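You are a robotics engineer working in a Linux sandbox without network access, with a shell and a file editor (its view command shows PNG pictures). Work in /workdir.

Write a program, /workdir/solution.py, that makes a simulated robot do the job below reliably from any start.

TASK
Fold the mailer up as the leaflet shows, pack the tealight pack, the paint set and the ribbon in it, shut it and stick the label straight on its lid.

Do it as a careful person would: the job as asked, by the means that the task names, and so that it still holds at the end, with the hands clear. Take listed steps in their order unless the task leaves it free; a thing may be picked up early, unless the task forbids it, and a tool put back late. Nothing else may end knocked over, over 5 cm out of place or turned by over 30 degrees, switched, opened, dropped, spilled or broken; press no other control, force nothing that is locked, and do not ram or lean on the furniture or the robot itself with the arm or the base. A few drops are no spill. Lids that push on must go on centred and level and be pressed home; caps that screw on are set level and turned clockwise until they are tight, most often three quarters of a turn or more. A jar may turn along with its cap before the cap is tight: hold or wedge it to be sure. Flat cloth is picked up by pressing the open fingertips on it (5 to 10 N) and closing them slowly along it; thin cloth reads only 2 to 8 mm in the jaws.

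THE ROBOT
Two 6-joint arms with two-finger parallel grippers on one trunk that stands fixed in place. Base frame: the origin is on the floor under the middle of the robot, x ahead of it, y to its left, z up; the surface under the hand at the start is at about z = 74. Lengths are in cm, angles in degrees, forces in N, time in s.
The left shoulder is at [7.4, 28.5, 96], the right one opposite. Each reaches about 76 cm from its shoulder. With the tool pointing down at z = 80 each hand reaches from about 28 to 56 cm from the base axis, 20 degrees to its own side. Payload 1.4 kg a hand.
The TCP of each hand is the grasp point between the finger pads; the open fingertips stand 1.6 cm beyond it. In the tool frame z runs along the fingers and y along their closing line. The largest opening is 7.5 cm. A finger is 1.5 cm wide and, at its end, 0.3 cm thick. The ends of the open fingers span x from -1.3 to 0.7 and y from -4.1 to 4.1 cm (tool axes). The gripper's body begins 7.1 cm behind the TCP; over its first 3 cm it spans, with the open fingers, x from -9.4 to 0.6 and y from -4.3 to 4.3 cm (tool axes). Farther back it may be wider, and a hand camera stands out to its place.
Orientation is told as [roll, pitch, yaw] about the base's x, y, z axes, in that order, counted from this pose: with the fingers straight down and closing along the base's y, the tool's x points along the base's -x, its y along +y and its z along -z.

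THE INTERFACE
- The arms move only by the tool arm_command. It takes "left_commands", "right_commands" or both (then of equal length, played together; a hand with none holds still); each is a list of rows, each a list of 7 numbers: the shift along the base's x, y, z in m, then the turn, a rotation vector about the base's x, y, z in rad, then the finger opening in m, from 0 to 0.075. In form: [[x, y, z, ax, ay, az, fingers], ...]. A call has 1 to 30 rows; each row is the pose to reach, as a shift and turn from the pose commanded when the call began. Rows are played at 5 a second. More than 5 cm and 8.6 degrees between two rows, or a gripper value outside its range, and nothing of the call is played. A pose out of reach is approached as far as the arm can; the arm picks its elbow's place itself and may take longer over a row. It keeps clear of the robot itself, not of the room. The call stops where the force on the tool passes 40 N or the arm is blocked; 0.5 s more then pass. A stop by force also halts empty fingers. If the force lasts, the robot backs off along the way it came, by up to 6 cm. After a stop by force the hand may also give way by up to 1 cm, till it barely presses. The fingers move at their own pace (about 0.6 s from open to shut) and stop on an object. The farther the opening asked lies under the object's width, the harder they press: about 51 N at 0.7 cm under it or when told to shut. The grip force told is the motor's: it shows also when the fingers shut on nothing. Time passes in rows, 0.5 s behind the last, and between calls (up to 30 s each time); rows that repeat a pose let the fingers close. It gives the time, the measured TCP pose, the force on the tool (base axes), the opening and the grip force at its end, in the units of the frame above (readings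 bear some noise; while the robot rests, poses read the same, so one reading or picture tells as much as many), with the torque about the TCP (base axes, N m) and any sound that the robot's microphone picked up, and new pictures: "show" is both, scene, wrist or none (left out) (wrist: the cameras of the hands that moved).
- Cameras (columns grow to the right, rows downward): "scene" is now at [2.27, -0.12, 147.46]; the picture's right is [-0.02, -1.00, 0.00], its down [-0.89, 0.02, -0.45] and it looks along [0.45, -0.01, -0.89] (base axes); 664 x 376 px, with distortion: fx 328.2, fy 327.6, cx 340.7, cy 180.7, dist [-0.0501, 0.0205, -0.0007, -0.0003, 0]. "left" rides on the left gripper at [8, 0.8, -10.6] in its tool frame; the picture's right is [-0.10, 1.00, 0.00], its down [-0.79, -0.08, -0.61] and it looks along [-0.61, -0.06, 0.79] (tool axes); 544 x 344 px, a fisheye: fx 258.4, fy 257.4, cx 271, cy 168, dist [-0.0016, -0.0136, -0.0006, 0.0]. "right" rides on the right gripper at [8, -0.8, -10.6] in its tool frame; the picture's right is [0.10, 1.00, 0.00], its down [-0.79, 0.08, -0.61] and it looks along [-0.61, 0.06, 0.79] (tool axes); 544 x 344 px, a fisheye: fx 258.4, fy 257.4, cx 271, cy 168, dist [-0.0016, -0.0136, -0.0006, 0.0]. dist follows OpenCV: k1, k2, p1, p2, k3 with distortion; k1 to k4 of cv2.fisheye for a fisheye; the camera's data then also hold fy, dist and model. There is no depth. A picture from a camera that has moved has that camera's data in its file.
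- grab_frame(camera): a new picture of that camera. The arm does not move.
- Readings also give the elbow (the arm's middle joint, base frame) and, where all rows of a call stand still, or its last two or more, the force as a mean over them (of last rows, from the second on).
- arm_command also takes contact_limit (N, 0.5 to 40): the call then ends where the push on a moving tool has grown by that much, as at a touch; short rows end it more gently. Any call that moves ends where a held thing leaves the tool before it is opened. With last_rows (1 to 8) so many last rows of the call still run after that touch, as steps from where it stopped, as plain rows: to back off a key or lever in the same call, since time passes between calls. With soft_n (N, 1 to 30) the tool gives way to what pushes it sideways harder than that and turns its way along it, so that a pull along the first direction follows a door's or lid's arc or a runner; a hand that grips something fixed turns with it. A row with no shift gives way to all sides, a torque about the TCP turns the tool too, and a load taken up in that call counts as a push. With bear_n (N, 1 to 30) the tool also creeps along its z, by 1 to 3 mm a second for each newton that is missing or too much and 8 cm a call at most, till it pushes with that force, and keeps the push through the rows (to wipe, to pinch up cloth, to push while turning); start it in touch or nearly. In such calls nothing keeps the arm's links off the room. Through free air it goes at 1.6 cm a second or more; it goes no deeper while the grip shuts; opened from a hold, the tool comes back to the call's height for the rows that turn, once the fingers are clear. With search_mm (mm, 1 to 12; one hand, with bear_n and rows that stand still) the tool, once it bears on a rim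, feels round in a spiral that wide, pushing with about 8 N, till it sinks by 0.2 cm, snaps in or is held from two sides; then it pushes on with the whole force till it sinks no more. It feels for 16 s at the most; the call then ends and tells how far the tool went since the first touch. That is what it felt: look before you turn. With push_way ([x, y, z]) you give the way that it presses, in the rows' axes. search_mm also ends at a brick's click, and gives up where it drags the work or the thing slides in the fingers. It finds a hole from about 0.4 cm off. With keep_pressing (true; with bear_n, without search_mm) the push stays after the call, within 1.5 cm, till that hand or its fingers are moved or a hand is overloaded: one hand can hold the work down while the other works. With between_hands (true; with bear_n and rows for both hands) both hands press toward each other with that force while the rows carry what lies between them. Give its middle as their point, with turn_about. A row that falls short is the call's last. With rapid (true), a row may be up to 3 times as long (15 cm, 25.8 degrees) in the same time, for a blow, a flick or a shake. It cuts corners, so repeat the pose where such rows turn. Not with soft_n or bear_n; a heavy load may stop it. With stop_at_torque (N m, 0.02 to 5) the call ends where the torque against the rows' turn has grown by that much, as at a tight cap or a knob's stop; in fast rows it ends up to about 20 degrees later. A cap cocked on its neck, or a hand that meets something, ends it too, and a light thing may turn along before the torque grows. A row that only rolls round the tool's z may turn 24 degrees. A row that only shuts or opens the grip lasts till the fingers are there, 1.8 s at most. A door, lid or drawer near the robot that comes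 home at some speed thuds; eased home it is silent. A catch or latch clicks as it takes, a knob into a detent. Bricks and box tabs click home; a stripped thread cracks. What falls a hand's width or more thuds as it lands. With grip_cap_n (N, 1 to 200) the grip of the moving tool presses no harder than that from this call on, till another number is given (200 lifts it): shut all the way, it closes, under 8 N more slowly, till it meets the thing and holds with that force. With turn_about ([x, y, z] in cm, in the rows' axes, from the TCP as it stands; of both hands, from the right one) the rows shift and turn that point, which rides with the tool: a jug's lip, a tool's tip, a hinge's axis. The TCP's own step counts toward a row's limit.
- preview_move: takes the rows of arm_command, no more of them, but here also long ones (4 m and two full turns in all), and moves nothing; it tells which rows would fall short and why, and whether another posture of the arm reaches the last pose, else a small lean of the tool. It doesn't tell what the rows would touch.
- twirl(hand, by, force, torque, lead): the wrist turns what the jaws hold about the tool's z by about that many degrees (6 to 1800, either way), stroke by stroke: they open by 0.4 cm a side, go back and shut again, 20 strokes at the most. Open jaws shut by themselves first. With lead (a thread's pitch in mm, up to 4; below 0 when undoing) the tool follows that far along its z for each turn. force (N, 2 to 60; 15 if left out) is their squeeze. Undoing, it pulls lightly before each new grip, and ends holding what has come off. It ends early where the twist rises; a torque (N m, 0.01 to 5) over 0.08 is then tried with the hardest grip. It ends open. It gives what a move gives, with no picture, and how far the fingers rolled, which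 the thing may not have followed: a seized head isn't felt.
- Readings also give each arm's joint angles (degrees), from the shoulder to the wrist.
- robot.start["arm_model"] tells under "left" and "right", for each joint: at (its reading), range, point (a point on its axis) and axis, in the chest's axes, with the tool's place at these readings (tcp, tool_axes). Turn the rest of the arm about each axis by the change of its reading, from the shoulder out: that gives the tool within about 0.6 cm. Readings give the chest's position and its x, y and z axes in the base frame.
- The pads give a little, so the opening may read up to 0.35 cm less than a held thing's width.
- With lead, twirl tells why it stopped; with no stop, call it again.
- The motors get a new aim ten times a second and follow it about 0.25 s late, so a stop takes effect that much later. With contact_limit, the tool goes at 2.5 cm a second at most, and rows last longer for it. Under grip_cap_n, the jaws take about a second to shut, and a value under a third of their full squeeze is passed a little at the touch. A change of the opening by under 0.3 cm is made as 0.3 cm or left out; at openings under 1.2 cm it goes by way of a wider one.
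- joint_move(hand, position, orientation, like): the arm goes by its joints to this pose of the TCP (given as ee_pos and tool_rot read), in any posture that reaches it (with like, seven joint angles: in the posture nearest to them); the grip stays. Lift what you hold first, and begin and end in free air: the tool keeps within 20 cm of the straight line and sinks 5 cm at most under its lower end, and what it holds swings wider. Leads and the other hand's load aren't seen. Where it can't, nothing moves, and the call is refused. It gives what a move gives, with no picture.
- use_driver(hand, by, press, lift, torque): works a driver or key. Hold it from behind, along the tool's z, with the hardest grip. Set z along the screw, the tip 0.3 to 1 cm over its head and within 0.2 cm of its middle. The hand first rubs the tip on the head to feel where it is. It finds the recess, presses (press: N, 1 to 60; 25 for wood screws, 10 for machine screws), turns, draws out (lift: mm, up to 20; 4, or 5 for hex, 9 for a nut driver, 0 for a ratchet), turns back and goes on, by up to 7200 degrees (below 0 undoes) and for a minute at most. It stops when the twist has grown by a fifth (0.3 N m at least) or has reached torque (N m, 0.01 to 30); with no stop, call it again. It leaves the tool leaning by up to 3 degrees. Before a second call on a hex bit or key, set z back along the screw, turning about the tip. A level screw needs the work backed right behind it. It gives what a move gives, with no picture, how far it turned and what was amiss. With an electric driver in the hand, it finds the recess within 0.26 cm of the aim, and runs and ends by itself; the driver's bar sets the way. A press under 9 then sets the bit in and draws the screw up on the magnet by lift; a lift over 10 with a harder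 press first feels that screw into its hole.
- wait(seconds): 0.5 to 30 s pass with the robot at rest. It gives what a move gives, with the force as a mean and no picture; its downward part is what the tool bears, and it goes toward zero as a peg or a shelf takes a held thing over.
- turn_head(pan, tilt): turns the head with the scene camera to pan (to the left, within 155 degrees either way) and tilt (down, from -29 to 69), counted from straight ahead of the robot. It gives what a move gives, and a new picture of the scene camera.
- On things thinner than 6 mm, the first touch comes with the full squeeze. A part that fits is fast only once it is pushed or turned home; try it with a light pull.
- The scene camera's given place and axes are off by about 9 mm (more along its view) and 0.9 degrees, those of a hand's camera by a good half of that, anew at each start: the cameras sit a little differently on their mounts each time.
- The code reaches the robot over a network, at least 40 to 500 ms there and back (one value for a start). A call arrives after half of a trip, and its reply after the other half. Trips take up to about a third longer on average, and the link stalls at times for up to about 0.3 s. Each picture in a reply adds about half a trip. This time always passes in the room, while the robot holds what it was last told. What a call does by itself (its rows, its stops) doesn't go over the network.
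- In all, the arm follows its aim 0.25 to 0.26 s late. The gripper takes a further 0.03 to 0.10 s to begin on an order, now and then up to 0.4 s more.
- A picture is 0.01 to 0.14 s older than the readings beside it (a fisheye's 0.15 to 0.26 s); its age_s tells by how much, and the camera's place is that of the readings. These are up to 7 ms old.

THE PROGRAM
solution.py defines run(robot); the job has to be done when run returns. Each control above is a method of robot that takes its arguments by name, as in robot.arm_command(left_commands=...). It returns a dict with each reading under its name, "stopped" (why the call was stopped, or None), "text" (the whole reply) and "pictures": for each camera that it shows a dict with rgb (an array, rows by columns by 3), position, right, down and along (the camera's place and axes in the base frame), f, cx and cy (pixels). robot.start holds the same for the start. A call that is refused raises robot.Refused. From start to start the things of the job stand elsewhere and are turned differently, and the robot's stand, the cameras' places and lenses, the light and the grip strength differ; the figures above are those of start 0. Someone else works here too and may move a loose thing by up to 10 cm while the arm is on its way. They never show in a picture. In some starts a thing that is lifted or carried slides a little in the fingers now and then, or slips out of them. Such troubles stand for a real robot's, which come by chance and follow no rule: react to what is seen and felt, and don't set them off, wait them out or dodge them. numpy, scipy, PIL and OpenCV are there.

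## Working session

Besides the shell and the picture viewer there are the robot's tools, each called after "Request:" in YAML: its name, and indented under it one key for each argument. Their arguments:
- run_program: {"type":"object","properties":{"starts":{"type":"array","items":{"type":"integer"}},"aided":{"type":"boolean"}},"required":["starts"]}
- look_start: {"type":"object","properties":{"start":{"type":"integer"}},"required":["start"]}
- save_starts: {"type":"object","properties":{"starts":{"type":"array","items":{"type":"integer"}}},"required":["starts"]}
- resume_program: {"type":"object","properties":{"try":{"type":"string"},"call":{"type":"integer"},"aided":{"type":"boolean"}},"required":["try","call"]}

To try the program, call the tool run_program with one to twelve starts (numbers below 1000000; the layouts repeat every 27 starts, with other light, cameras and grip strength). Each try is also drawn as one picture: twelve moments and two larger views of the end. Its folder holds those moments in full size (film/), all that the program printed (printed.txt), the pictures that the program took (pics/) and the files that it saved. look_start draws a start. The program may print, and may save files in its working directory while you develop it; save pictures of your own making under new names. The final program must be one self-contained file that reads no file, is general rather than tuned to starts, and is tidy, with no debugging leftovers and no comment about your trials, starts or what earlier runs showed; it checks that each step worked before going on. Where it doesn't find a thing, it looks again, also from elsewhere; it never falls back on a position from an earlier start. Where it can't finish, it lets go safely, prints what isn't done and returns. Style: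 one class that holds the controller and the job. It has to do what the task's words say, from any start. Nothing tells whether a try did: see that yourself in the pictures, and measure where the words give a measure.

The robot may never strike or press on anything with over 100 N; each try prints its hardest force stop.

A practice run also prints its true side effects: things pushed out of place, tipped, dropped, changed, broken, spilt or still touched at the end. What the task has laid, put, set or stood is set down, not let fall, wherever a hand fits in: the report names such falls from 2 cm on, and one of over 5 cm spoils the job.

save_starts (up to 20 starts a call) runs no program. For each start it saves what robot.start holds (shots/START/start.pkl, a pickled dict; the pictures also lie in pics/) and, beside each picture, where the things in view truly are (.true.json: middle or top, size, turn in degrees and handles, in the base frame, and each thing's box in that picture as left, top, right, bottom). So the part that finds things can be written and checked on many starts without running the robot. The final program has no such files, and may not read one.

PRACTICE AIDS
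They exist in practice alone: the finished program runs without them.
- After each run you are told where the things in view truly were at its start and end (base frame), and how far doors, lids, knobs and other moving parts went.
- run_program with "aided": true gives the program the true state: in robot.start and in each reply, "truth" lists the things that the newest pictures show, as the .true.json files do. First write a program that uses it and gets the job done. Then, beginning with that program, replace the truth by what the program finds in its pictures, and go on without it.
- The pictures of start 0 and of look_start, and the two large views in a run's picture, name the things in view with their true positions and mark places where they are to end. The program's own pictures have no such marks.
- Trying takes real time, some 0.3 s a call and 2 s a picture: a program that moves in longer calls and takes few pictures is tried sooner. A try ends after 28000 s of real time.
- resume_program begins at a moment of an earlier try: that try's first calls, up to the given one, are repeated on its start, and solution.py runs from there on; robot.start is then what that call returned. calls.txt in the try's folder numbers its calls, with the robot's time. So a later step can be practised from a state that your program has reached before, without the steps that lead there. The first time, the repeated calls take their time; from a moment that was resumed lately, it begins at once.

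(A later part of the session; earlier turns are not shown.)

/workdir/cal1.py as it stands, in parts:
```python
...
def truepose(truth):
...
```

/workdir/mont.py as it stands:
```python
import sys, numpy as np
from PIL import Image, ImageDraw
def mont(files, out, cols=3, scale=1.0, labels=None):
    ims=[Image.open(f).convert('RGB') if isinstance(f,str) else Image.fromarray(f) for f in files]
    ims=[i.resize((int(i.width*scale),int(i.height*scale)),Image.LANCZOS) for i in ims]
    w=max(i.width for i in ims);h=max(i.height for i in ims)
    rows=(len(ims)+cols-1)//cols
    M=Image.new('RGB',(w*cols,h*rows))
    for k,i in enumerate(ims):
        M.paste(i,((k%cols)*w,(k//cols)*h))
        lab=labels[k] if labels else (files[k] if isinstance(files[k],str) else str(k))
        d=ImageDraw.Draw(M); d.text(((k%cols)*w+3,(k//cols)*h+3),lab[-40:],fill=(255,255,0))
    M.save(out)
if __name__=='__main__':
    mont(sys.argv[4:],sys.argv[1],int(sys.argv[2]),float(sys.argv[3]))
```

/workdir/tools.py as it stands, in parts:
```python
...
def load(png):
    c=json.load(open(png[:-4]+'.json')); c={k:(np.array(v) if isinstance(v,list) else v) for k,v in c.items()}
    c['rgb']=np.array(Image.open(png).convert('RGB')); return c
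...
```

```bash
cd /workdir; cat > core.py <<'EOF'
from types import SimpleNamespace

import cv2
import numpy as np
from scipy.ndimage import map_coordinates
from scipy.optimize import least_squares
from scipy.spatial.transform import Rotation

HANDS = ("left", "right")
SIDE = {"left": 1, "right": -1}
JOINTS = [0, 1, 3, 4, 5, 6]
DOWN = np.diag([-1.0, 1.0, -1.0])
TIP = np.array([0.0, 0.0, 1.6])
TIP_CORNERS = np.array([[0.67, 3.95, 1.6], [0.67, -3.95, 1.6]])
FRICTION = np.array([0.17, 0.68, 0.45, 0.3, 0.35, 0.33])
STIFFNESS = np.array([80.0, 80.0, 80.0, 10.0, 10.0, 10.0])
TABLE = 74.0
CARD = 0.29

HALF_OUTLINE = np.array([
    (-11.85, 1.0), (-11.85, 9.45), (-11.6, 9.5), (-11.6, 12.2), (-10.3, 14.6), (-5.65, 14.6), (-5.65, 16.1),
    (-5.3, 16.4), (-5.1, 22.9), (5.1, 22.9), (5.3, 16.4), (5.65, 16.1), (5.65, 14.6), (10.3, 14.6), (11.7, 12.2),
    (11.7, 9.45), (12.2, 8.7), (13.2, 10.8), (15, 12.7), (17.5, 13.8), (20.5, 13.8), (22.6, 8.62), (23, 8.2),
    (27, 8.2), (28.1, 7.6), (28.55, 6.4), (28.55, 0)])
OUTLINE = np.vstack([HALF_OUTLINE, (HALF_OUTLINE * [1, -1])[::-1]])


class Failed(Exception):
    pass


def turn(vector):
    """Rotation matrix of a rotation vector in degrees."""
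    return cv2.Rodrigues(np.radians(np.asarray(vector, float)))[0]


def turn_of(matrix):
    """Rotation vector in degrees of a rotation matrix."""
    return Rotation.from_matrix(matrix).as_rotvec(degrees=True)


def rpy(roll, pitch, yaw):
    return turn([0, 0, yaw]) @ turn([0, pitch, 0]) @ turn([roll, 0, 0]) @ DOWN


class Job:
    def __init__(self, robot):
        self.robot = robot
        self.reply = robot.start
        self.arms = {hand: self.make_arm(hand) for hand in HANDS}
        self.scene_error = np.zeros(6)
        self.box = None

    # ---------------------------------------------------------------- kinematics

    def make_arm(self, hand):
        start = self.robot.start
        model = start["arm_model"][hand]
        chest, axes = np.array(start["chest position"]), np.array(start["chest axes"]).T
        axis = np.array(model["axis"])[JOINTS] @ axes.T
        arm = SimpleNamespace(
            hand=hand, zero=np.array(model["at"])[JOINTS], limits=np.array(model["range"])[JOINTS],
            points=np.array(model["point"])[JOINTS] @ axes.T + chest,
            axes=axis / np.linalg.norm(axis, axis=1)[:, None], tcp=axes @ model["tcp"] + chest,
            tool=Rotation.from_matrix(axes @ np.array(model["tool_axes"]).T).as_matrix(),
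            error=np.zeros(21), lag=np.array([-FRICTION, FRICTION]), way=np.zeros(6),
            grip=min(start[hand + "_grip_width"], 7.5), push=np.zeros(3))
        arm.q = arm.zero.copy()
        arm.sent = self.fk(arm, arm.q)[:2]
        return arm

    @staticmethod
    def fk(arm, q):
        """TCP, tool axes, joint points and joint axes as the motors read them."""
        rot, shift, points, axes = np.eye(3), np.zeros(3), [], []
        for point, axis, angle in zip(arm.points, arm.axes, q - arm.zero):
            points.append(rot @ point + shift)
            axes.append(rot @ axis)
            rot = rot @ turn(axis * angle)
            shift = points[-1] - rot @ point
        return rot @ arm.tcp + shift, rot @ arm.tool, np.array(points), np.array(axes)

    def solve(self, arm, tcp, rot, q):
        q = np.array(q, float)
        for _ in range(60):
            at, now, points, axes = self.fk(arm, q)
            miss = np.r_[tcp - at, 20 * cv2.Rodrigues(rot @ now.T)[0].ravel()]
            if abs(miss).max() < 0.004:
                return q
            jac = np.vstack([np.cross(axes, at - points).T, 20 * axes.T])
            step = np.degrees(np.linalg.solve(jac.T @ jac + 0.2 * np.eye(6), jac.T @ miss))
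            q += step * min(1, 15 / abs(step).max())
        return q if abs(miss).max() < 0.1 else None

    def true_pose(self, arm, q, error=None):
        """Where the fingertips truly are at these joint readings."""
        error = arm.error if error is None else error
        tcp, rot = self.fk(arm, q + error[:6])[:2]
        mount = turn(error[9:12])
        rot = mount @ rot
        return arm.points[0] + mount @ (tcp - arm.points[0]) + error[6:9] + rot @ (TIP + error[18:21]), rot

    def ik(self, arm, tip, rot, q=None):
        """Joint readings that truly put the fingertips at this pose, or None."""
        error = arm.error
        mount = turn(error[9:12])
        tcp = arm.points[0] + mount.T @ (tip - rot @ (TIP + error[18:21]) - error[6:9] - arm.points[0])
        q = self.solve(arm, tcp, mount.T @ rot, (arm.q if q is None else q) + error[:6])
        return None if q is None else q - error[:6]

    def margin(self, hand, tip, rot):
        """Degrees that the nearest joint stays from its end at this pose."""
        arm = self.arms[hand]
        q = self.ik(arm, np.asarray(tip, float), rot, arm.zero)
        return -99 if q is None else np.minimum(q - arm.limits[:, 0], arm.limits[:, 1] - q).min()

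    def read_joints(self, hand, reply=None):
        reply = reply or self.reply
        rough = np.array(reply[hand + "_joint angles"])[JOINTS]
        q = self.solve(self.arms[hand], np.array(reply[hand + "_ee_pos"]), rpy(*reply[hand + "_tool_rot"]), rough)
        return rough if q is None else q

    def where(self, hand):
        return self.true_pose(self.arms[hand], self.read_joints(hand))

    def aim(self, hand):
        return self.true_pose(self.arms[hand], self.arms[hand].q)

    # ---------------------------------------------------------------- motion

    def command_for(self, arm):
        """The pose to command so that the soft joints come to arm.q and push with arm.push."""
        at, _, points, axes = self.fk(arm, arm.q)
        torque = np.cross(axes, (at - points) / 100) @ arm.push
        lag = arm.lag[0] + (arm.lag[1] - arm.lag[0]) * (arm.way + 1) / 2
        q = arm.q + lag + np.degrees(torque / STIFFNESS)
        return self.fk(arm, np.clip(q, arm.limits[:, 0] + 0.5, arm.limits[:, 1] - 0.5))[:2]

    def move(self, step=2.5, rest=1, **paths):
        """Moves one or both hands through waypoints: dicts with tip, rot, grip and push, each optional."""
        options = {key: paths.pop(key) for key in list(paths) if key not in HANDS}
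        paths = {hand: path if isinstance(path, list) else [path] for hand, path in paths.items()}
        rows = {hand: [] for hand in paths}
        for index in range(max(map(len, paths.values()))):
            legs, count = {}, 1
            for hand, path in paths.items():
                arm, goal = self.arms[hand], path[index] if index < len(path) else {}
                tip, rot = self.aim(hand)
                shift, spin = np.asarray(goal.get("tip", tip)) - tip, turn_of(goal.get("rot", rot) @ rot.T)
                extra = np.asarray(goal.get("push", arm.push)) - arm.push
                legs[hand] = (tip, rot, shift, spin, arm.push, extra, arm.grip, goal.get("grip", arm.grip))
                pace = goal.get("step", step)
                count = max(count, goal.get("rows", 1), np.linalg.norm(shift) / pace,
                            np.linalg.norm(spin) / min(6.0, 4 * pace), np.linalg.norm(extra) / 2.5)
            count = int(np.ceil(count - 0.01))
            for part in np.arange(1, count + 1) / count:
                for hand, (tip, rot, shift, spin, push, extra, grip, new_grip) in legs.items():
                    arm = self.arms[hand]
                    q = self.ik(arm, tip + part * shift, turn(part * spin) @ rot)
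                    if q is None:
                        raise Failed(f"the {hand} hand can't reach {np.round(tip + shift)}")
                    arm.way = np.clip(arm.way + (q - arm.q) / 0.1, -1, 1)
                    arm.q, arm.push, arm.grip = q, push + part * extra, grip + part * (new_grip - grip)
                    rows[hand].append((*self.command_for(arm), arm.grip))
        return self.play({hand: poses + poses[-1:] * rest for hand, poses in rows.items()}, **options)

    def play(self, rows, **options):
        total = len(next(iter(rows.values())))
        for first in range(0, total, 30):
            commands = {}
            for hand, poses in rows.items():
                arm = self.arms[hand]
                origin, axes = arm.sent
                commands[hand + "_commands"] = [
                    [*((tcp - origin) / 100), *np.radians(turn_of(rot @ axes.T)), min(max(grip, 0), 7.5) / 100]
                    for tcp, rot, grip in poses[first:first + 30]]
                arm.sent = poses[first:first + 30][-1][:2]
            self.reply = self.robot.arm_command(**commands, **options)
            if self.reply["stopped"] or "short" in self.reply["text"]:
                print("STOP", self.reply["stopped"], [l for l in self.reply["text"].split("\n") if "short" in l])
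        return self.reply

    def settle(self, *hands, tolerance=0.1, tries=3):
        """In free air: learns how far each joint trails and takes out what is left of the miss."""
        for _ in range(tries):
            rows = {}
            for hand in hands:
                arm = self.arms[hand]
                if np.linalg.norm(self.where(hand)[0] - self.aim(hand)[0]) < tolerance:
                    continue
                for joint, miss in enumerate(arm.q - self.read_joints(hand)):
                    if abs(arm.way[joint]) == 1 and abs(miss) < 1.5:
                        arm.lag[int(arm.way[joint] > 0), joint] += miss
                    if abs(miss) > 0.06:
                        arm.way[joint] = np.sign(miss)
                rows[hand] = [(*self.command_for(arm), arm.grip)] * 2
            if not rows:
                break
            self.play(rows)

    # ---------------------------------------------------------------- cameras

    @staticmethod
    def project(camera, points):
        x, y, z = np.moveaxis((np.asarray(points, float) - camera.position) @ camera.axes, -1, 0)
        k = camera.dist
        if camera.fisheye:
            radius = np.hypot(x, y) + 1e-12
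            angle = np.arctan2(radius, z)
            t = angle * angle
            scale = angle * (1 + t * (k[0] + t * (k[1] + t * (k[2] + t * k[3])))) / radius
            a, b = x * scale, y * scale
        else:
            a, b = x / np.maximum(z, 1e-3), y / np.maximum(z, 1e-3)
            t = np.minimum(a * a + b * b, 2.5)
            scale = 1 + t * (k[0] + t * (k[1] + t * k[4]))
            a, b = (a * scale + 2 * k[2] * a * b + k[3] * (t + 2 * a * a),
                    b * scale + k[2] * (t + 2 * b * b) + 2 * k[3] * a * b)
        return np.stack([a, b], -1) * camera.focal + camera.centre

    @staticmethod
    def shifted(camera, error):
        return SimpleNamespace(**{**vars(camera), "position": camera.position + error[:3],
                                  "axes": turn(error[3:]) @ camera.axes})

    def hand_camera(self, arm, camera, error):
        tip, rot = self.true_pose(arm, camera.q, error)
        return tip + rot @ (camera.mount[0] + error[12:15]), rot @ turn(error[15:18]) @ camera.mount[1]

    def camera(self, name, reply):
        """The picture of that camera with the place where it truly was."""
        shot = reply["pictures"][name]
        axes = Rotation.from_matrix(np.array([shot["right"], shot["down"], shot["along"]]).T).as_matrix()
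        camera = SimpleNamespace(
            name=name, rgb=shot["rgb"], position=np.array(shot["position"]), axes=axes, dist=shot["dist"],
            fisheye=shot["model"] == "fisheye", focal=np.array([shot["f"], shot["fy"]]),
            centre=np.array([shot["cx"], shot["cy"]]))
        if name == "scene":
            return self.shifted(camera, self.scene_error)
        arm = self.arms[name]
        camera.q = self.read_joints(name, reply)
        tcp, rot = self.fk(arm, camera.q)[:2]
        camera.mount = rot.T @ (camera.position - tcp) - TIP, rot.T @ axes
        camera.position, camera.axes = self.hand_camera(arm, camera, arm.error)
        return camera

    def look(self, name):
        shot = self.robot.grab_frame(camera=name)
        return self.camera(name, {**self.reply, **shot})

    @staticmethod
    def sample(image, pixels):
        return map_coordinates(image.astype(np.float32), [pixels[..., 1], pixels[..., 0]], order=1)

    @staticmethod
    def card_colours(camera):
        """Masks of the pink card and the wood, and a picture that is bright on the card."""
        red, green, blue = np.moveaxis(cv2.GaussianBlur(camera.rgb.astype(np.float32), (0, 0), 0.7) + 4, -1, 0)
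        tint, lit = np.log(red * blue / green ** 2), red + green + blue > 180
        return lit & (tint > 0.18) & (tint < 0.9), lit & (tint < 0.05) & (red > 1.2 * blue), red + blue - 2 * green

    # ---------------------------------------------------------------- the flat blank and calibration

    def at(self, points, box=None):
        """Base-frame place of points in the mailer's frame (toward the lid, to the left, up from the table)."""
        x, y, yaw = self.box if box is None else box
        return np.asarray(points, float) @ turn([0, 0, yaw]).T + [x, y, TABLE]

    @staticmethod
    def outline_points():
        points, normals = [], []
        for a, b in zip(OUTLINE[:-1], OUTLINE[1:]):
            length = np.linalg.norm(b - a)
            count = int(length / 0.5) if length > 0.8 else 0
            for part in (np.arange(count) + 0.5) / max(count, 1):
                points.append([*(a + (b - a) * part), CARD])
                normals.append([(a - b)[1] / length, (b - a)[0] / length, 0])
        return np.array(points), np.array(normals)

    def find_blank(self, camera):
        pink = self.card_colours(camera)[0]
        x, y = np.meshgrid(np.arange(-10, 110, 0.5), np.arange(-75, 75, 0.5), indexing="ij")
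        plan = self.sample(pink, self.project(camera, np.stack([x, y, np.full_like(x, TABLE + CARD)], -1)))
        best = (0, None)
        for yaw in range(-180, 180, 3):
            shape = np.zeros((129, 129), np.float32)
            corners = OUTLINE @ turn([0, 0, yaw])[:2, :2].T * 2 + 64
            cv2.fillPoly(shape, [np.round(corners[:, ::-1]).astype(np.int32)], 1)
            _, score, _, (column, row) = cv2.minMaxLoc(cv2.matchTemplate(plan, shape, cv2.TM_CCOEFF_NORMED))
            if score > best[0]:
                best = score, np.array([x[row + 64, 0], y[0, column + 64], yaw])
        return best[1] if best[0] > 0.75 else None

    def camera_from_blank(self, camera, box, reach=4.0):
        """Where the camera is if the flat blank lies at box, with the weight of that estimate, or None."""
        points, normals = self.outline_points()
        pink, wood, bright = self.card_colours(camera)
        score = pink.astype(np.float32) - wood
        edge, inner, outer = (self.at(points + gap * normals, box) for gap in (0, -0.7, 0.7))
        tangents = self.at(points + 0.05 * np.cross(normals, [0, 0, 1]), box)
        shifts = np.arange(-reach, reach + 0.1, 0.6)
        guesses = [np.array([x, y, 0, 0, 0, yaw]) for x in shifts for y in shifts for yaw in (-4, 0, 4)]

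        def overlap(error):
            moved = self.shifted(camera, error)
            inside, outside = self.sample(score, self.project(moved, np.stack([inner[::2], outer[::2]])))
            return inside.sum() - outside.sum()

        error = max(guesses, key=overlap)
        for span in (12, 8, 5, 3, 3):
            moved = self.shifted(camera, error)
            pixels = self.project(moved, edge)
            across = (self.project(moved, tangents) - pixels)[:, ::-1] * [1, -1]
            across /= np.linalg.norm(across, axis=1)[:, None]
            across *= np.sign(((self.project(moved, outer) - pixels) * across).sum(1))[:, None]
            lines = pixels[:, None] + np.arange(-span - 3, span + 3.01, 0.25)[:, None] * across[:, None]
            profile = self.sample(bright, lines)
            drop = (profile[:, :-6] - profile[:, 6:])[:, 9:-9]
            index, each = drop.argmax(1) + 12, np.arange(len(lines))
            good = ((self.sample(pink, lines[each, index - 10]) > 0.9) & (drop.max(1) > 10)
                    & (self.sample(wood, lines[each, index + 12]) > 0.5))
            if good.sum() < 80:
                return None
            seen = lines[each, index][good]

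            def misses(error):
                return ((self.project(self.shifted(camera, error), edge[good]) - seen) * across[good]).sum(1)

            fit = least_squares(misses, error, loss="soft_l1", f_scale=0.5)
            error = fit.x
        if np.median(abs(fit.fun)) > 0.8:
            return None
        spread = 2.0 * np.linalg.inv(fit.jac.T @ fit.jac) + np.diag([0.06] * 3 + [0.15] * 3) ** 2
        return self.shifted(camera, error), np.linalg.cholesky(np.linalg.inv(spread)).T

    def find_fingertips(self, cameras):
        """Pixels of the open fingers' tips, which stand dark in every picture of a hand's camera."""
        image = cv2.GaussianBlur(np.median([c.rgb.max(2) for c in cameras], 0).astype(np.float32), (0, 0), 0.6)
        mounted = SimpleNamespace(**{**vars(cameras[0]), "position": cameras[0].mount[0] + TIP,
                                     "axes": cameras[0].mount[1]})
        found = []
        for left, top in self.project(mounted, TIP_CORNERS).astype(int) - 28:
            window = image[top:top + 70, left:left + 56]
            labels = cv2.connectedComponents((window < np.percentile(window, 12) + 45).astype(np.uint8))[1]
            rows, columns = np.nonzero(labels == np.bincount(labels[-1])[1:].argmax() + 1)
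            point = np.array([columns[rows <= rows.min() + 1].mean(), rows.min()])
            line = point + np.arange(-4, 4.01, 0.1)[:, None] * [0, 1]
            profile = self.sample(window, line)
            point = line[np.argmax(profile < (profile[:10].mean() + profile[-10:].mean()) / 2)]
            line = point + [0, 1.5] + np.arange(-5, 5.01, 0.25)[:, None] * [1, 0]
            profile = self.sample(window, line)
            weight = np.clip(min(profile[0], profile[-1]) - profile - 10, 1e-6, None)
            found.append([left + weight @ line[:, 0] / weight.sum(), top + point[1]])
        return mounted, np.array(found)

    def calibrate(self, scene, views):
        """Fits both arms, the cameras' mounts and the blank's place to pictures of the blank."""
        guess = self.box
        fixes = {hand: [fix for fix in (self.camera_from_blank(c, guess) for c in views[hand]) if fix]
                 for hand in HANDS}
        scene_fix = self.camera_from_blank(scene, guess)
        if scene_fix is None or min(map(len, fixes.values())) < 4:
            return False
        tips = {hand: self.find_fingertips(views[hand]) for hand in HANDS}
        spread = np.r_[0.6, 0.8, 0.8, 2, 2, 2.5, [0.5] * 3, [0.7] * 3, [0.35] * 3, [0.4] * 3, [0.1] * 3]

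        def placed(camera, change):
            spin, centre = turn([0, 0, change[2]]), np.r_[guess[:2], 0]
            return spin @ (camera.position - centre) + centre + [*change[:2], 0], spin @ camera.axes, spin

        def gap(position, axes, camera, change):
            seen, seen_axes, spin = placed(camera, change)
            return np.r_[spin.T @ (position - seen), spin.T @ np.degrees(cv2.Rodrigues(axes @ seen_axes.T)[0].ravel())]

        def misses(x):
            out = [gap(scene.position, scene.axes, scene_fix[0], x[42:]) / ([0.8] * 3 + [0.9] * 3)]
            for hand, error in zip(HANDS, (x[:21], x[21:42])):
                out += [weight @ gap(*self.hand_camera(self.arms[hand], seen, error), seen, x[42:])
                        for seen, weight in fixes[hand]]
                mounted, pixels = tips[hand]
                out += [(self.project(self.shifted(mounted, error[12:18]), TIP_CORNERS) - pixels).ravel() / 0.5,
                        error / spread]
            return np.concatenate(out)

        fit = least_squares(misses, np.zeros(45), loss="soft_l1", f_scale=2.0, ftol=1e-4)
        self.arms["left"].error, self.arms["right"].error = fit.x[:21], fit.x[21:42]
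        self.box = guess + fit.x[42:]
        position, axes, _ = placed(scene_fix[0], fit.x[42:])
        self.scene_error = np.r_[position - scene.position, turn_of(axes @ scene.axes.T)]
        self.dbg = fit, fixes, tips
        return True
EOF
cat > t1.py <<'EOF'
import pickle,time,sys
from core import *
np.set_printoptions(suppress=True,linewidth=170,precision=2)
from cal1 import truepose
for run in ('005_start0','005_start5','005_start7'):
    st,D=pickle.load(open(f'runs/{run}/cal.pkl','rb'))
    j=Job(SimpleNamespace(start=st)); t=time.time()
    sc=j.camera('scene',D[0][1]); j.box=j.find_blank(sc); print(run,j.box,truepose(st['truth']),time.time()-t)
    V={h:[j.camera(h,o) for hh,o in D if hh==h] for h in HANDS}; g=j.box
    print(j.calibrate(sc,{h:V[h][:8] for h in HANDS}),j.box,time.time()-t,j.scene_error,np.abs(j.dbg[0].fun).max())
    for h in HANDS:
        a=j.arms[h]; print(h,len(j.dbg[1][h]),a.error); E=[]
        for hh,o in [d for d in D if d[0]==h][8:]:
            c=j.camera(h,o); f=j.camera_from_blank(c,j.box,0.6)
            if f is None: continue
            tip=j.true_pose(a,c.q)[0]; E.append(f[0].position+f[0].axes@c.axes.T@(tip-c.position)-tip)
        print('   held-out tip err mean',np.mean(E,0),'std',np.std(E,0),len(E))
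EOF
export OMP_NUM_THREADS=1; time python3 t1.py
```

```text
005_start0 [34.   4.5  3. ] [35.5   4.3   3.84] 0.12935829162597656
True [35.33  4.61  4.24] 3.291738748550415 [-0.61  0.49 -0.72 -0.56 -1.37  0.74] 3.6205248515183728
left 8 [-0.32  0.28  0.2   2.37  0.13 -2.06  0.6  -0.3  -0.13  0.6  -0.28  0.44 -0.24  0.28  0.33  0.01  0.03  0.04 -0.08  0.02 -0.04]
   held-out tip err mean [ 0.08  0.02 -0.01] std [0.11 0.25 0.09] 12
right 8 [ 0.01  0.3   0.76 -2.45 -2.32 -2.96 -0.3   0.11  0.14 -0.69 -0.94  0.01 -0.62  0.08  0.33  0.1   0.14  0.02 -0.04 -0.1  -0.07]
   held-out tip err mean [-0.05  0.08  0.01] std [0.13 0.19 0.07] 12
005_start5 [42.  -2.5  3. ] [42.6  -3.6   4.43] 0.12734556198120117
True [42.06 -3.7   4.65] 3.884688377380371 [-0.26 -1.2  -0.85 -0.12 -0.45  0.4 ] 12.842100706971433
left 8 [ 0.04  0.92 -0.87  2.45  0.24  4.32  0.39 -0.09 -0.04  0.97 -0.69 -0.05  0.76  0.3  -0.54 -0.62 -0.17 -0.13  0.11  0.13 -0.06]
   held-out tip err mean [0.28 0.09 0.09] std [0.22 0.23 0.16] 11
right 8 [ 0.31  0.38  0.45 -0.55  1.99 -2.83 -0.27  0.53 -0.07 -0.26 -0.78  0.43 -0.28  0.26  0.8  -0.28 -0.27 -0.14  0.04 -0.05 -0.05]
   held-out tip err mean [ 0.09 -0.21 -0.04] std [0.1  0.28 0.09] 12
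005_start7 [ 34.5  -5.5 -12. ] [ 33.3   -5.3  -13.64] 0.12902069091796875
True [ 32.79  -5.13 -13.73] 3.3563549518585205 [ 0.26 -0.01 -2.38  0.07  0.53 -0.3 ] 3.115581142438126
left 8 [ 0.22  0.    0.58 -0.47  1.83  3.29 -0.39  0.08 -0.09  0.69 -0.65 -0.29  0.27 -0.43 -0.02  0.29  0.13  0.27 -0.09 -0.01 -0.02]
   held-out tip err mean [0.04 0.05 0.  ] std [0.11 0.17 0.06] 12
right 8 [-0.12 -0.01  1.    0.   -0.94  2.73  0.27 -0.07  0.26 -0.87 -0.29 -0.17 -0.4   0.24 -0.18  0.51 -0.4  -0.09 -0.04  0.09 -0.08]
   held-out tip err mean [-0.03  0.13 -0.03] std [0.09 0.18 0.07] 12
real	0m13.392s
user	0m13.153s
sys	0m0.148s
```

```bash
cd /workdir; cat > dev.py <<'EOF'

import pickle, os, time
from PIL import Image
np.set_printoptions(suppress=True, linewidth=170, precision=2)
SHORT = {'front wall':'F','back wall':'B','lid':'L','tuck flap':'T','left front ear':'lfe','right front ear':'rfe','left back ear':'lbe','right back ear':'rbe','left outer wall':'lo','right outer wall':'ro','left wall top':'lt','right wall top':'rt','left inner wall':'li','right inner wall':'ri','left lid wing':'lw','right lid wing':'rw'}
class Counted:
    def __init__(s, robot, n=0): s._r = robot; s.n = n; s.start = robot.start; s.Refused = robot.Refused; s.truth = robot.start.get('truth')
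    def __getattr__(s, name):
        f = getattr(s._r, name)
        def call(**k):
            o = f(**k)
            if name not in ('grab_frame', 'preview_move'): s.n += 1
            if o.get('truth'): s.truth = o['truth']
            return o
        return call
class Dev(Job):
    shots = 0
    def __init__(s, robot, state=None):
        if state is None: super().__init__(Counted(robot))
        else:
            st = pickle.load(open(state, 'rb')); s.__dict__.update(st['job']); s.robot = Counted(robot, st['n']); s.reply = robot.start
    def save(s, name):
        pickle.dump(dict(n=s.robot.n, job={k: v for k, v in s.__dict__.items() if k not in ('robot', 'reply', 'dbg')}), open(name + '.pkl', 'wb'))
        print('CHECKPOINT', name, 'call', s.robot.n, 't', s.reply['time_s'])
    def local(s, p): return (np.asarray(p) - [s.box[0], s.box[1], TABLE]) @ turn([0, 0, s.box[2]])
    def tell(s, tag=''):
        T = {t['name']: t for t in s.robot.truth or []}
        out = ' '.join(f"{SHORT[n[7:]]}={t['now']:.0f}" for n, t in sorted(T.items()) if n[7:] in SHORT)
        m = T.get('mailer', {})
        hands = ' '.join(f"{h[0].upper()}{s.local(s.where(h)[0])} F{np.array(s.reply[h + '_wrist_force']).round().astype(int)} g{s.reply[h + '_grip_width']}" for h in HANDS)
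        snd = [l for l in s.reply['text'].split('\n') if 'sound' in l or 'click' in l or 'thud' in l or 'heard' in l]
        print(f"[{s.robot.n}] {tag}: {out} | {m.get('centre')} {m.get('yaw')} {m.get('tilt')} | {hands}", *snd)
    def snap(s, tag, *names):
        for name in names or ('scene',):
            c = s.look(name); s.shots += 1
            pickle.dump((c, s.box, s.robot.truth, {h: (s.read_joints(h), s.where(h), s.reply[h + '_grip_width']) for h in HANDS}), open(f'snap_{s.robot.n:03d}_{s.shots:03d}_{tag}_{name}.pkl', 'wb'))
        s.tell(tag)
        return c
    def R(s, roll=0, pitch=0, yaw=0): return turn([0, 0, s.box[2] + yaw]) @ turn([0, pitch, 0]) @ turn([roll, 0, 0]) @ DOWN
    def park(s, *hands):
        s.move(step=4, **{h: dict(tip=[30, 42 * SIDE[h], 96], rot=rpy(0, 0, 0)) for h in hands})
    def survey(s):
        s.park(*HANDS)
        s.reply = s.robot.turn_head(pan=0, tilt=60)
        scene = s.camera('scene', s.reply); s.box = s.find_blank(scene); views = {}
        for h in HANDS:
            views[h] = []; sd = SIDE[h]
            for u, v, z, roll, pitch, yaw in ((0, 14, 14, 0, 0, 30), (8, 10, 11, 0, -15, 80), (2, -2, 9, 20, -20, 90), (-4, -8, 10, -15, 0, 40), (-5, 0, 8, 0, 10, 0), (-3, 8, 9, 25, -10, 0), (3, 0, 13, -20, 0, -15), (12, 3, 9, 0, 5, 30)):
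                tip = s.at([u, v * sd, z]); rot = rpy(0, 0, -sd * yaw) @ DOWN @ rpy(-sd * roll, pitch, 0)
                if s.margin(h, tip, rot) < 5: print('skip', h, u, v); continue
                s.move(step=3.5, rest=2, show='wrist', **{h: dict(tip=tip, rot=rot)})
                views[h].append(s.camera(h, s.reply))
            s.park(h)
        print('calibrated', s.calibrate(scene, views), s.box, [len(f) for f in s.dbg[1].values()], abs(s.dbg[0].fun).max())
EOF
cat > exp.py <<'EOF'
def run(robot):
    print(os.getcwd(), os.path.exists('/workdir/core.py'))
    j = Dev(robot); j.survey(); j.save('cal')
    j.move(left=dict(tip=j.at([0, 5, 3]), rot=j.R(0, 0, 0), grip=0)); j.tell('a'); j.settle('left'); j.tell('settled')
    for z in (1.0, 0.6, 0.3):
        j.move(left=dict(tip=j.at([0, 5, z]))); j.tell('z%.1f' % z)
    for f in (2.5, 5, 10, 15, 10, 0):
        j.move(left=dict(push=[0, 0, -f]), rest=4); j.tell('push %.1f' % f); print(j.reply['left_mean force'], j.read_joints('left') - j.arms['left'].q)
    j.move(left=dict(tip=j.at([0, 14, 12])))
    j.move(right=dict(tip=[40, -8, 80], rot=rpy(0, 0, 0), grip=0), left=dict(tip=[40, 10, 80], rot=rpy(0, -60, -90), grip=7.5)); j.snap('g', 'left', 'scene')
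    j.move(right=dict(grip=7.5), rest=4); j.snap('g', 'left')
    j.move(right=dict(rot=rpy(0, 0, 90), tip=[40, -14, 80])); j.snap('g', 'left')
    j.move(right=dict(grip=0), rest=4); j.snap('g', 'left')
    j.move(right=dict(rot=rpy(0, 0, 45), tip=[40, -12, 80])); j.snap('g', 'left')
    print('\n' * 3000)
EOF
cat > mk.sh <<'EOF'
#!/bin/sh
cat core.py dev.py ${1:-exp.py} > solution.py
EOF
chmod +x mk.sh; ./mk.sh
```

```text
(no output)
```

Request:
run_program:
  starts: [0]
  aided: true

```text
start 0: the program ran to its end; ended at 100 s after 40 calls; force stops 0; side effects: none; picture: runs/006_start0/film.png
truly, at the start (base frame, cm): mailer middle [35.5, 4.3, 74.1], turned -86.0 degrees; tealight pack middle [34.2, -44.4, 75.9], turned -28.0 degrees; mailer inside top [35.9, 4.3, 74.3], turned -86.0 degrees; paint set middle [38.8, -36.7, 75.9], turned -35.0 degrees; ribbon middle [43.3, -28.9, 75.8], turned -31.0 degrees; label middle [44.5, 41.0, 81.5], turned -90.0 degrees; mailer front wall middle [26.8, 3.7, 74.1], turned to 0.0 degrees (shut 90.0, open 0.0); mailer left front ear middle [26.1, 15.7, 74.1], turned to -0.0 degrees (shut 90.0, open 0.0); mailer right front ear middle [27.7, -8.3, 74.1], turned to -0.0 degrees (shut 90.0, open 0.0); mailer right inner wall middle [36.8, -15.6, 74.1], turned to 0.0 degrees (shut 90.0, open 0.0); mailer right wall top middle [36.6, -12.2, 74.1], turned to 0.0 degrees (shut 90.0, open 0.0); mailer left outer wall middle [34.6, 17.2, 74.1], turned to -0.0 degrees (shut 90.0, open 0.0); mailer right outer wall middle [36.4, -8.7, 74.1], turned to -0.0 degrees (shut 90.0, open 0.0); mailer back wall middle [44.3, 4.9, 74.1], turned to -0.0 degrees (shut 90.0, open 0.0); mailer left wall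 top middle [34.4, 20.7, 74.1], turned to 0.0 degrees (shut 90.0, open 0.0); project board middle [38.8, -36.7, 74.4], turned -31.0 degrees
truly, at the end (base frame, cm): mailer middle [35.5, 4.3, 74.1], turned -86.0 degrees; tealight pack middle [34.2, -44.4, 75.9], turned -28.0 degrees; mailer inside top [35.9, 4.3, 74.3], turned -86.0 degrees; paint set middle [38.8, -36.7, 75.9], turned -35.0 degrees; ribbon middle [43.3, -28.9, 75.8], turned -31.0 degrees; label middle [44.5, 41.0, 81.5], turned -90.0 degrees; mailer right wall top middle [36.6, -12.2, 74.1], turned to 0.0 degrees (shut 90.0, open 0.0); mailer right inner wall middle [36.8, -15.6, 74.1], turned to 0.0 degrees (shut 90.0, open 0.0); mailer right outer wall middle [36.4, -8.7, 74.1], turned to -0.0 degrees (shut 90.0, open 0.0); mailer left back ear middle [43.4, 16.8, 74.2], turned to 0.0 degrees (shut 90.0, open 0.0); mailer back wall middle [44.3, 4.9, 74.1], turned to -0.0 degrees (shut 90.0, open 0.0); mailer right back ear middle [45.0, -7.1, 74.1], turned to -0.0 degrees (shut 90.0, open 0.0); mailer left outer wall middle [34.6, 17.2, 74.2], turned to 0.0 degrees (shut 90.0, open 0.0); mailer left wall top middle [34.4, 20.7, 74.2], turned to -0.0 degrees (shut 90.0, open 0.0); mailer left lid wing middle [52.2, 16.4, 74.1], turned to 0.0 degrees (shut 90.0, open 0.0); mailer right front ear middle [27.7, -8.3, 74.2], turned to -0.0 degrees (shut 90.0, open 0.0)
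truly, parts that move: mailer front wall turns from 90 (shut) to 0 (open) degrees: 0 at the start, 0 to 0 on the way, 0 at the end; mailer left front ear turns from 90 (shut) to 0 (open) degrees: -0 at the start, -0 to -0 on the way, 0 at the end; mailer right front ear turns from 90 (shut) to 0 (open) degrees: -0 at the start, -0 to -0 on the way, -0 at the end; mailer right inner wall turns from 90 (shut) to 0 (open) degrees: 0 at the start, 0 to 0 on the way, 0 at the end; mailer right wall top turns from 90 (shut) to 0 (open) degrees: 0 at the start, 0 to 0 on the way, 0 at the end; mailer left outer wall turns from 90 (shut) to 0 (open) degrees: -0 at the start, -0 to -0 on the way, 0 at the end; mailer right outer wall turns from 90 (shut) to 0 (open) degrees: -0 at the start, -0 to -0 on the way, -0 at the end; mailer back wall turns from 90 (shut) to 0 (open) degrees: -0 at the start, -0 to -0 on the way, -0 at the end
```

```bash
cd /workdir; R=$(ls -d runs/* | tail -1); echo $R; grep . $R/printed.txt | cut -c1-260; ls $R; tail -3 $R/calls.txt
```

```text
runs/006_start0
/workdir/runs/006_start0 True
skip left 3 0
skip left 12 3
skip right -4 -8
skip right 3 0
skip right 12 3
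calibrated True [35.06  4.49  4.51] [6, 5] 2.4987510285790515
CHECKPOINT cal call 15 t 47.8
[16] a: B=-0 F=0 lbe=0 lfe=-0 li=0 lw=0 lo=-0 lt=0 L=-0 ro=-0 | [35.5, 4.3, 74.1] -86.0 0 | L[-0.04  4.89  2.83] F[-1 -1  1] g0.0 R[ -8.42 -45.69  21.82] F[ 0  0 -1] g7.5
[19] settled: B=-0 F=0 lbe=0 lfe=-0 li=0 lw=0 lo=-0 lt=0 L=-0 ro=-0 | [35.5, 4.3, 74.1] -86.0 0 | L[-0.01  4.96  2.87] F[1 0 1] g0.0 R[ -8.41 -45.71  21.83] F[0 1 0] g7.5
[20] z1.0: B=-0 F=0 lbe=0 lfe=-0 li=0 lw=0 lo=-0 lt=0 L=-0 ro=-0 | [35.5, 4.3, 74.1] -86.0 0 | L[-0.07  4.98  1.07] F[0 0 0] g0.0 R[ -8.4  -45.71  21.83] F[0 1 0] g7.5
[21] z0.6: B=-0 F=0 lbe=0 lfe=-0 li=0 lw=0 lo=-0 lt=0 L=-0 ro=-0 | [35.5, 4.3, 74.1] -86.0 0 | L[-0.07  5.    0.65] F[0 0 0] g0.0 R[ -8.4  -45.72  21.84] F[-1  0  0] g7.5
[22] z0.3: B=-0 F=0 lbe=0 lfe=-0 li=0 lw=0 lo=-0 lt=0 L=-0 ro=-0 | [35.5, 4.3, 74.1] -86.0 0 | L[-0.17  5.05  0.29] F[-1  1  1] g0.0 R[ -8.4  -45.72  21.84] F[-1  0  0] g7.5
[23] push 2.5: B=-0 F=0 lbe=0 lfe=0 li=0 lw=0 lo=0 lt=0 L=0 ro=-0 | [35.5, 4.3, 74.1] -86.0 0 | L[-0.27  5.08  0.17] F[-1  1  4] g0.0 R[ -8.39 -45.72  21.84] F[ 0  0 -1] g7.5
[-0.42, 0.59, 3.53] [0.15 0.09 0.3  0.04 0.03 0.32]
[24] push 5.0: B=-0 F=0 lbe=0 lfe=0 li=0 lw=0 lo=0 lt=0 L=0 ro=-0 | [35.5, 4.3, 74.1] -86.0 0 | L[-0.24  5.13  0.14] F[0 0 6] g0.0 R[ -8.39 -45.73  21.85] F[-1 -1  0] g7.5
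[-0.11, 0.13, 6.08] [0.1  0.17 0.23 0.09 0.11 0.26]
[25] push 10.0: B=-0 F=0 lbe=0 lfe=0 li=-0 lw=0 lo=0 lt=-0 L=0 ro=-0 | [35.5, 4.3, 74.1] -86.0 0 | L[-0.19  5.18  0.05] F[ 0  0 10] g0.0 R[ -8.37 -45.77  21.86] F[-1  0  0] g7.5
[0.07, -0.22, 11.41] [0.03 0.36 0.16 0.03 0.18 0.2 ]
[26] push 15.0: B=-0 F=0 lbe=0 lfe=0 li=-0 lw=0 lo=0 lt=-0 L=-0 ro=-0 | [35.5, 4.3, 74.1] -86.0 0 | L[-0.23  5.19 -0.01] F[ 0  0 15] g0.0 R[ -8.37 -45.78  21.86] F[-1  0  0] g7.5
[0.66, -0.27, 15.39] [ 0.1   0.43  0.21 -0.03  0.26  0.27]
[27] push 10.0: B=-0 F=0 lbe=0 lfe=0 li=-0 lw=0 lo=0 lt=-0 L=-0 ro=-0 | [35.5, 4.3, 74.1] -86.0 0 | L[-0.19  5.22  0.06] F[ 0 -1 10] g0.0 R[ -8.36 -45.78  21.87] F[ 0  1 -1] g7.5
[0.26, -0.05, 10.09] [-0.02  0.3   0.24  0.01  0.18  0.24]
[28] push 0.0: B=-0 F=0 lbe=0 lfe=0 li=-0 lw=0 lo=0 lt=-0 L=-0 ro=-0 | [35.5, 4.3, 74.1] -86.0 0 | L[-0.23  5.14  0.21] F[-1  0  1] g0.0 R[ -8.37 -45.77  21.87] F[-1  1  0] g7.5
[-0.96, 0.67, 1.54] [-0.04  0.04  0.29  0.12 -0.11  0.23]
[30] g: B=-0 lbe=0 lw=0 lo=0 lt=-0 rbe=-0 rfe=-0 ri=0 ro=-0 rt=0 | [35.5, 4.3, 74.1] -86.0 0 | L[5.45 5.27 5.9 ] F[0 0 1] g7.46 R[  3.9  -12.63   6.02] F[-1 -1  0] g0.0
[31] g: B=-0 lbe=0 lw=0 lo=0 lt=-0 rbe=-0 rfe=-0 ri=0 ro=-0 rt=0 | [35.5, 4.3, 74.1] -86.0 0 | L[5.46 5.3  5.89] F[-1  0  0] g7.46 R[  3.83 -12.57   6.02] F[0 0 1] g7.5
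[32] g: B=-0 lbe=0 lw=0 lo=0 lt=-0 L=0 rbe=-0 ri=0 ro=-0 rt=0 | [35.5, 4.3, 74.1] -86.0 0 | L[5.48 5.3  5.9 ] F[-1 -1  1] g7.46 R[  3.33 -18.84   5.79] F[0 1 0] g7.5
[33] g: B=-0 lbe=0 lw=0 lo=0 lt=-0 L=0 rbe=-0 ri=0 ro=-0 rt=0 | [35.5, 4.3, 74.1] -86.0 0 | L[5.49 5.3  5.9 ] F[0 0 0] g7.46 R[  3.33 -18.86   5.79] F[ 0  0 -1] g0.0
[34] g: B=-0 lbe=0 lw=0 lo=0 lt=-0 rbe=-0 rfe=-0 ri=0 ro=-0 rt=0 | [35.5, 4.3, 74.1] -86.0 0 | L[5.5  5.31 5.9 ] F[ 0 -1  0] g7.46 R[  3.47 -16.67   5.99] F[0 0 0] g0.0
cal.pkl
calls.txt
film
film.png
pics
printed.txt
snap_030_001_g_left.pkl
snap_030_002_g_scene.pkl
snap_031_003_g_left.pkl
snap_032_004_g_left.pkl
snap_033_005_g_left.pkl
snap_034_006_g_left.pkl
solution.py
38 95.8 s grab_frame
39 98.7 s arm_command
40 99.3 s grab_frame
```

```bash
cd /workdir; sed -i "s/if name not in ('grab_frame', 'preview_move'): s.n += 1/s.n += 1/" dev.py; cat > snaps.py <<'EOF'
import sys,glob,pickle
from core import *
from mont import mont
def lastrun(): return sorted(glob.glob('runs/*'))[-1]
def loadsn(pat='*',run=None): return [(f,pickle.load(open(f,'rb'))) for f in sorted(glob.glob((run or lastrun())+'/snap_'+pat+'.pkl'))]
def crop(c,box,half=95,size=440):
    if c.name!='scene': return cv2.resize(c.rgb[::-1,::-1],None,fx=size/344,fy=size/344,interpolation=cv2.INTER_CUBIC)
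    q=Job.project(c,np.array([box[0]+3,box[1],78.])); s=size/(2*half)
    M=np.array([[s,0,size*.79-s*q[0]],[0,s,size/2-s*q[1]]]); return cv2.warpAffine(c.rgb,M,(int(size*1.58),size),flags=cv2.INTER_CUBIC)
if __name__=='__main__':
    pat=sys.argv[1] if len(sys.argv)>1 else '*'; size=int(sys.argv[2]) if len(sys.argv)>2 else 300; cols=int(sys.argv[3]) if len(sys.argv)>3 else 3
    S=loadsn(pat,sys.argv[4] if len(sys.argv)>4 else None)
    mont([crop(d[0],d[1],size=size) for f,d in S],'view/a.png',cols,1,[f.split('snap_')[1][:-4] for f,d in S])
EOF
python3 - <<'EOF'
from snaps import *
S=loadsn('*left'); ims=[]
for i,plane in((0,'xz'),(2,'yz'),(3,'yz')):
    c,box,tr,H=S[i][1]; tip,R=H['right'][1]; tcp=tip-R@TIP
    a=np.arange(-13,12,.04); z=np.arange(-19,3,.04); Z,A=np.meshgrid(z,a,indexing='ij')
    P=np.stack([A,0*A,Z],-1) if plane=='xz' else np.stack([0*A,A,Z],-1)
    q=Job.project(c,P@R.T+tcp).astype(np.float32); im=cv2.remap(c.rgb,q[...,0],q[...,1],cv2.INTER_CUBIC)
    im=(255*(im/255.)**.55).astype(np.uint8)
    for aa in range(-12,12,2):
        for zz in range(-18,3,2): cv2.circle(im,(int((aa+13)/.04),int((zz+19)/.04)),3 if aa==0 and zz==0 else 1,(0,255,0),-1)
    ims.append(im); print(R.T@(c.position-tcp))
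mont(ims,'view/a.png',3,1)
EOF
```

```text
[-1.22896959 32.10966477  2.50229699]
[-38.34986859  -1.19389322   2.28625983]
[-38.38273928  -1.26901592   2.21765089]
```

View /workdir/view/a.png

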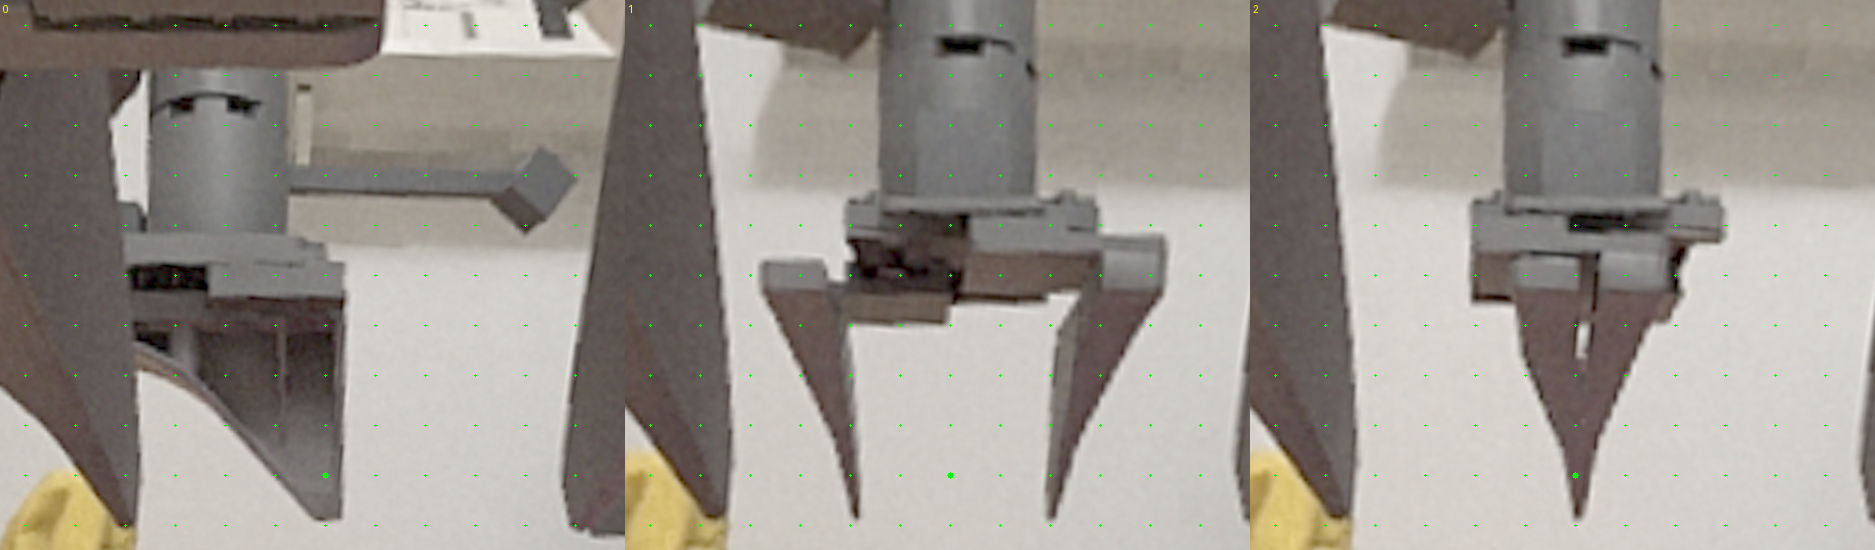

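```bash
cd /workdir; mkdir -p st; cp runs/006_start0/cal.pkl st/cal0.pkl; cat >> dev.py <<'EOF'
    def F(s, z, x):
        z = np.array(z, float) / np.linalg.norm(z); x = np.array(x, float) - z * (z @ x); x /= np.linalg.norm(x)
        return turn([0, 0, s.box[2]]) @ np.array([x, np.cross(z, x), z]).T
    def V(s, v): return turn([0, 0, s.box[2]]) @ np.array(v, float)
def sin(a): return np.sin(np.radians(a))
def cos(a): return np.cos(np.radians(a))
EOF
cat > exp.py <<'EOF'
def run(robot):
    j = Dev(robot, '/workdir/st/cal0.pkl')
    j.move(left=dict(tip=j.at([2, 7, 3]), rot=j.F([0, -.6, -1], [0, 1, 0]), grip=0), right=dict(tip=j.at([-13.5, -4, 3]), rot=j.F([.45, .45, -1], [0, -1, 0]), grip=0))
    j.move(left=dict(tip=j.at([2, 7, 0.3])), right=dict(tip=j.at([-13, -4, 0.3])))
    j.move(left=dict(push=[0, 0, -10])); j.snap('hold')
    j.move(right=[dict(tip=j.at([-12.6, -4, 0.15])), dict(tip=j.at([-11.3, -4, 0.15]), step=.4)]); j.tell('pushed')
    arc = lambda a, r: dict(tip=j.at([-5.62 - r * cos(a), -4, .15 + r * sin(a)]))
    j.move(right=[arc(a, 5.6) for a in (3, 6, 10, 15)]); j.snap('a15', 'scene', 'right')
    j.move(right=[arc(a, 5.2) for a in range(20, 61, 10)]); j.snap('a60')
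    j.move(right=[arc(a, 5.2) for a in (50, 40, 30, 20)]); j.snap('back20')
    for top in (90, 120, 140):
        j.move(right=[arc(a, 5.2) for a in range(30, top + 1, 10)]); j.snap('a%d' % top)
        j.move(right=[arc(a, 5.2) for a in range(top, 29, -10)]); j.snap('back')
    for i in range(3):
        j.reply = j.robot.wait(seconds=10); j.tell('wait')
    j.snap('end', 'scene', 'left', 'right')
    print('\n' * 3000)
EOF
./mk.sh; cat > out.sh <<'EOF'
#!/bin/sh
R=$(ls -d runs/* | tail -1); echo $R; grep . $R/printed.txt | cut -c1-${1:-260}
EOF
chmod +x out.sh
```

```text
(no output)
```

Request:
resume_program:
  try: "006_start0"
  call: 15
  aided: true

```text
start 0: the program ran to its end; ended at 126 s after 30 calls; force stops 0; side effects: parcel left side is still touched; picture: runs/007_start0/film.png
truly, at the start (base frame, cm): mailer middle [35.5, 4.3, 74.1], turned -86.0 degrees; tealight pack middle [34.2, -44.4, 75.9], turned -28.0 degrees; mailer inside top [35.9, 4.3, 74.3], turned -86.0 degrees; paint set middle [38.8, -36.7, 75.9], turned -35.0 degrees; ribbon middle [43.3, -28.9, 75.8], turned -31.0 degrees; label middle [44.5, 41.0, 81.5], turned -90.0 degrees; mailer front wall middle [26.8, 3.7, 74.1], turned to 0.0 degrees (shut 90.0, open 0.0); mailer left front ear middle [26.1, 15.7, 74.1], turned to -0.0 degrees (shut 90.0, open 0.0); mailer right front ear middle [27.7, -8.3, 74.1], turned to -0.0 degrees (shut 90.0, open 0.0); mailer right inner wall middle [36.8, -15.6, 74.1], turned to 0.0 degrees (shut 90.0, open 0.0); mailer right wall top middle [36.6, -12.2, 74.1], turned to 0.0 degrees (shut 90.0, open 0.0); mailer left outer wall middle [34.6, 17.2, 74.1], turned to -0.0 degrees (shut 90.0, open 0.0);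 mailer right outer wall middle [36.4, -8.7, 74.1], turned to -0.0 degrees (shut 90.0, open 0.0); mailer back wall middle [44.3, 4.9, 74.1], turned to -0.0 degrees (shut 90.0, open 0.0); mailer left wall top middle [34.4, 20.7, 74.1], turned to 0.0 degrees (shut 90.0, open 0.0); project board middle [38.8, -36.7, 74.4], turned -31.0 degrees
truly, at the end (base frame, cm): mailer middle [35.5, 4.3, 74.1], turned -86.0 degrees; tealight pack middle [34.2, -44.4, 75.9], turned -28.0 degrees; mailer inside top [35.9, 4.3, 74.3], turned -86.0 degrees; paint set middle [38.8, -36.7, 75.9], turned -35.0 degrees; ribbon middle [43.3, -28.9, 75.8], turned -31.0 degrees; label middle [44.5, 41.0, 81.5], turned -90.0 degrees; mailer left outer wall middle [34.6, 17.2, 74.1], turned to -0.0 degrees (shut 90.0, open 0.0); mailer left wall top middle [34.4, 20.7, 74.1], turned to 0.0 degrees (shut 90.0, open 0.0); mailer left front ear middle [26.1, 15.7, 74.1], turned to 0.0 degrees (shut 90.0, open 0.0); mailer left inner wall middle [34.2, 24.1, 74.1], turned to -0.0 degrees (shut 90.0, open 0.0); mailer left back ear middle [43.4, 16.8, 74.1], turned to 0.0 degrees (shut 90.0, open 0.0); mailer right front ear middle [27.7, -8.3, 74.1], turned to -0.0 degrees (shut 90.0, open 0.0); mailer front wall middle [26.8, 3.7, 74.1], turned to 0.0 degrees (shut 90.0, open 0.0); mailer right outer wall middle [36.4, -8.7, 74.1], turned to -0.0 degrees (shut 90.0, open 0.0); mailer back wall middle [44.3, 4.9, 74.1], turned to -0.0 degrees (shut 90.0, open 0.0); mailer right wall top middle [36.6, -12.2, 74.1], turned to 0.0 degrees (shut 90.0, open 0.0)
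truly, parts that move: mailer front wall turns from 90 (shut) to 0 (open) degrees: 0 at the start, 0 to 0 on the way, 0 at the end; mailer left front ear turns from 90 (shut) to 0 (open) degrees: -0 at the start, -0 to -0 on the way, 0 at the end; mailer right front ear turns from 90 (shut) to 0 (open) degrees: -0 at the start, -0 to -0 on the way, -0 at the end; mailer right inner wall turns from 90 (shut) to 0 (open) degrees: 0 at the start, 0 to 0 on the way, 0 at the end; mailer right wall top turns from 90 (shut) to 0 (open) degrees: 0 at the start, 0 to 0 on the way, 0 at the end; mailer left outer wall turns from 90 (shut) to 0 (open) degrees: -0 at the start, -0 to -0 on the way, -0 at the end; mailer right outer wall turns from 90 (shut) to 0 (open) degrees: -0 at the start, -0 to -0 on the way, -0 at the end; mailer back wall turns from 90 (shut) to 0 (open) degrees: -0 at the start, -0 to -0 on the way, -0 at the end
```

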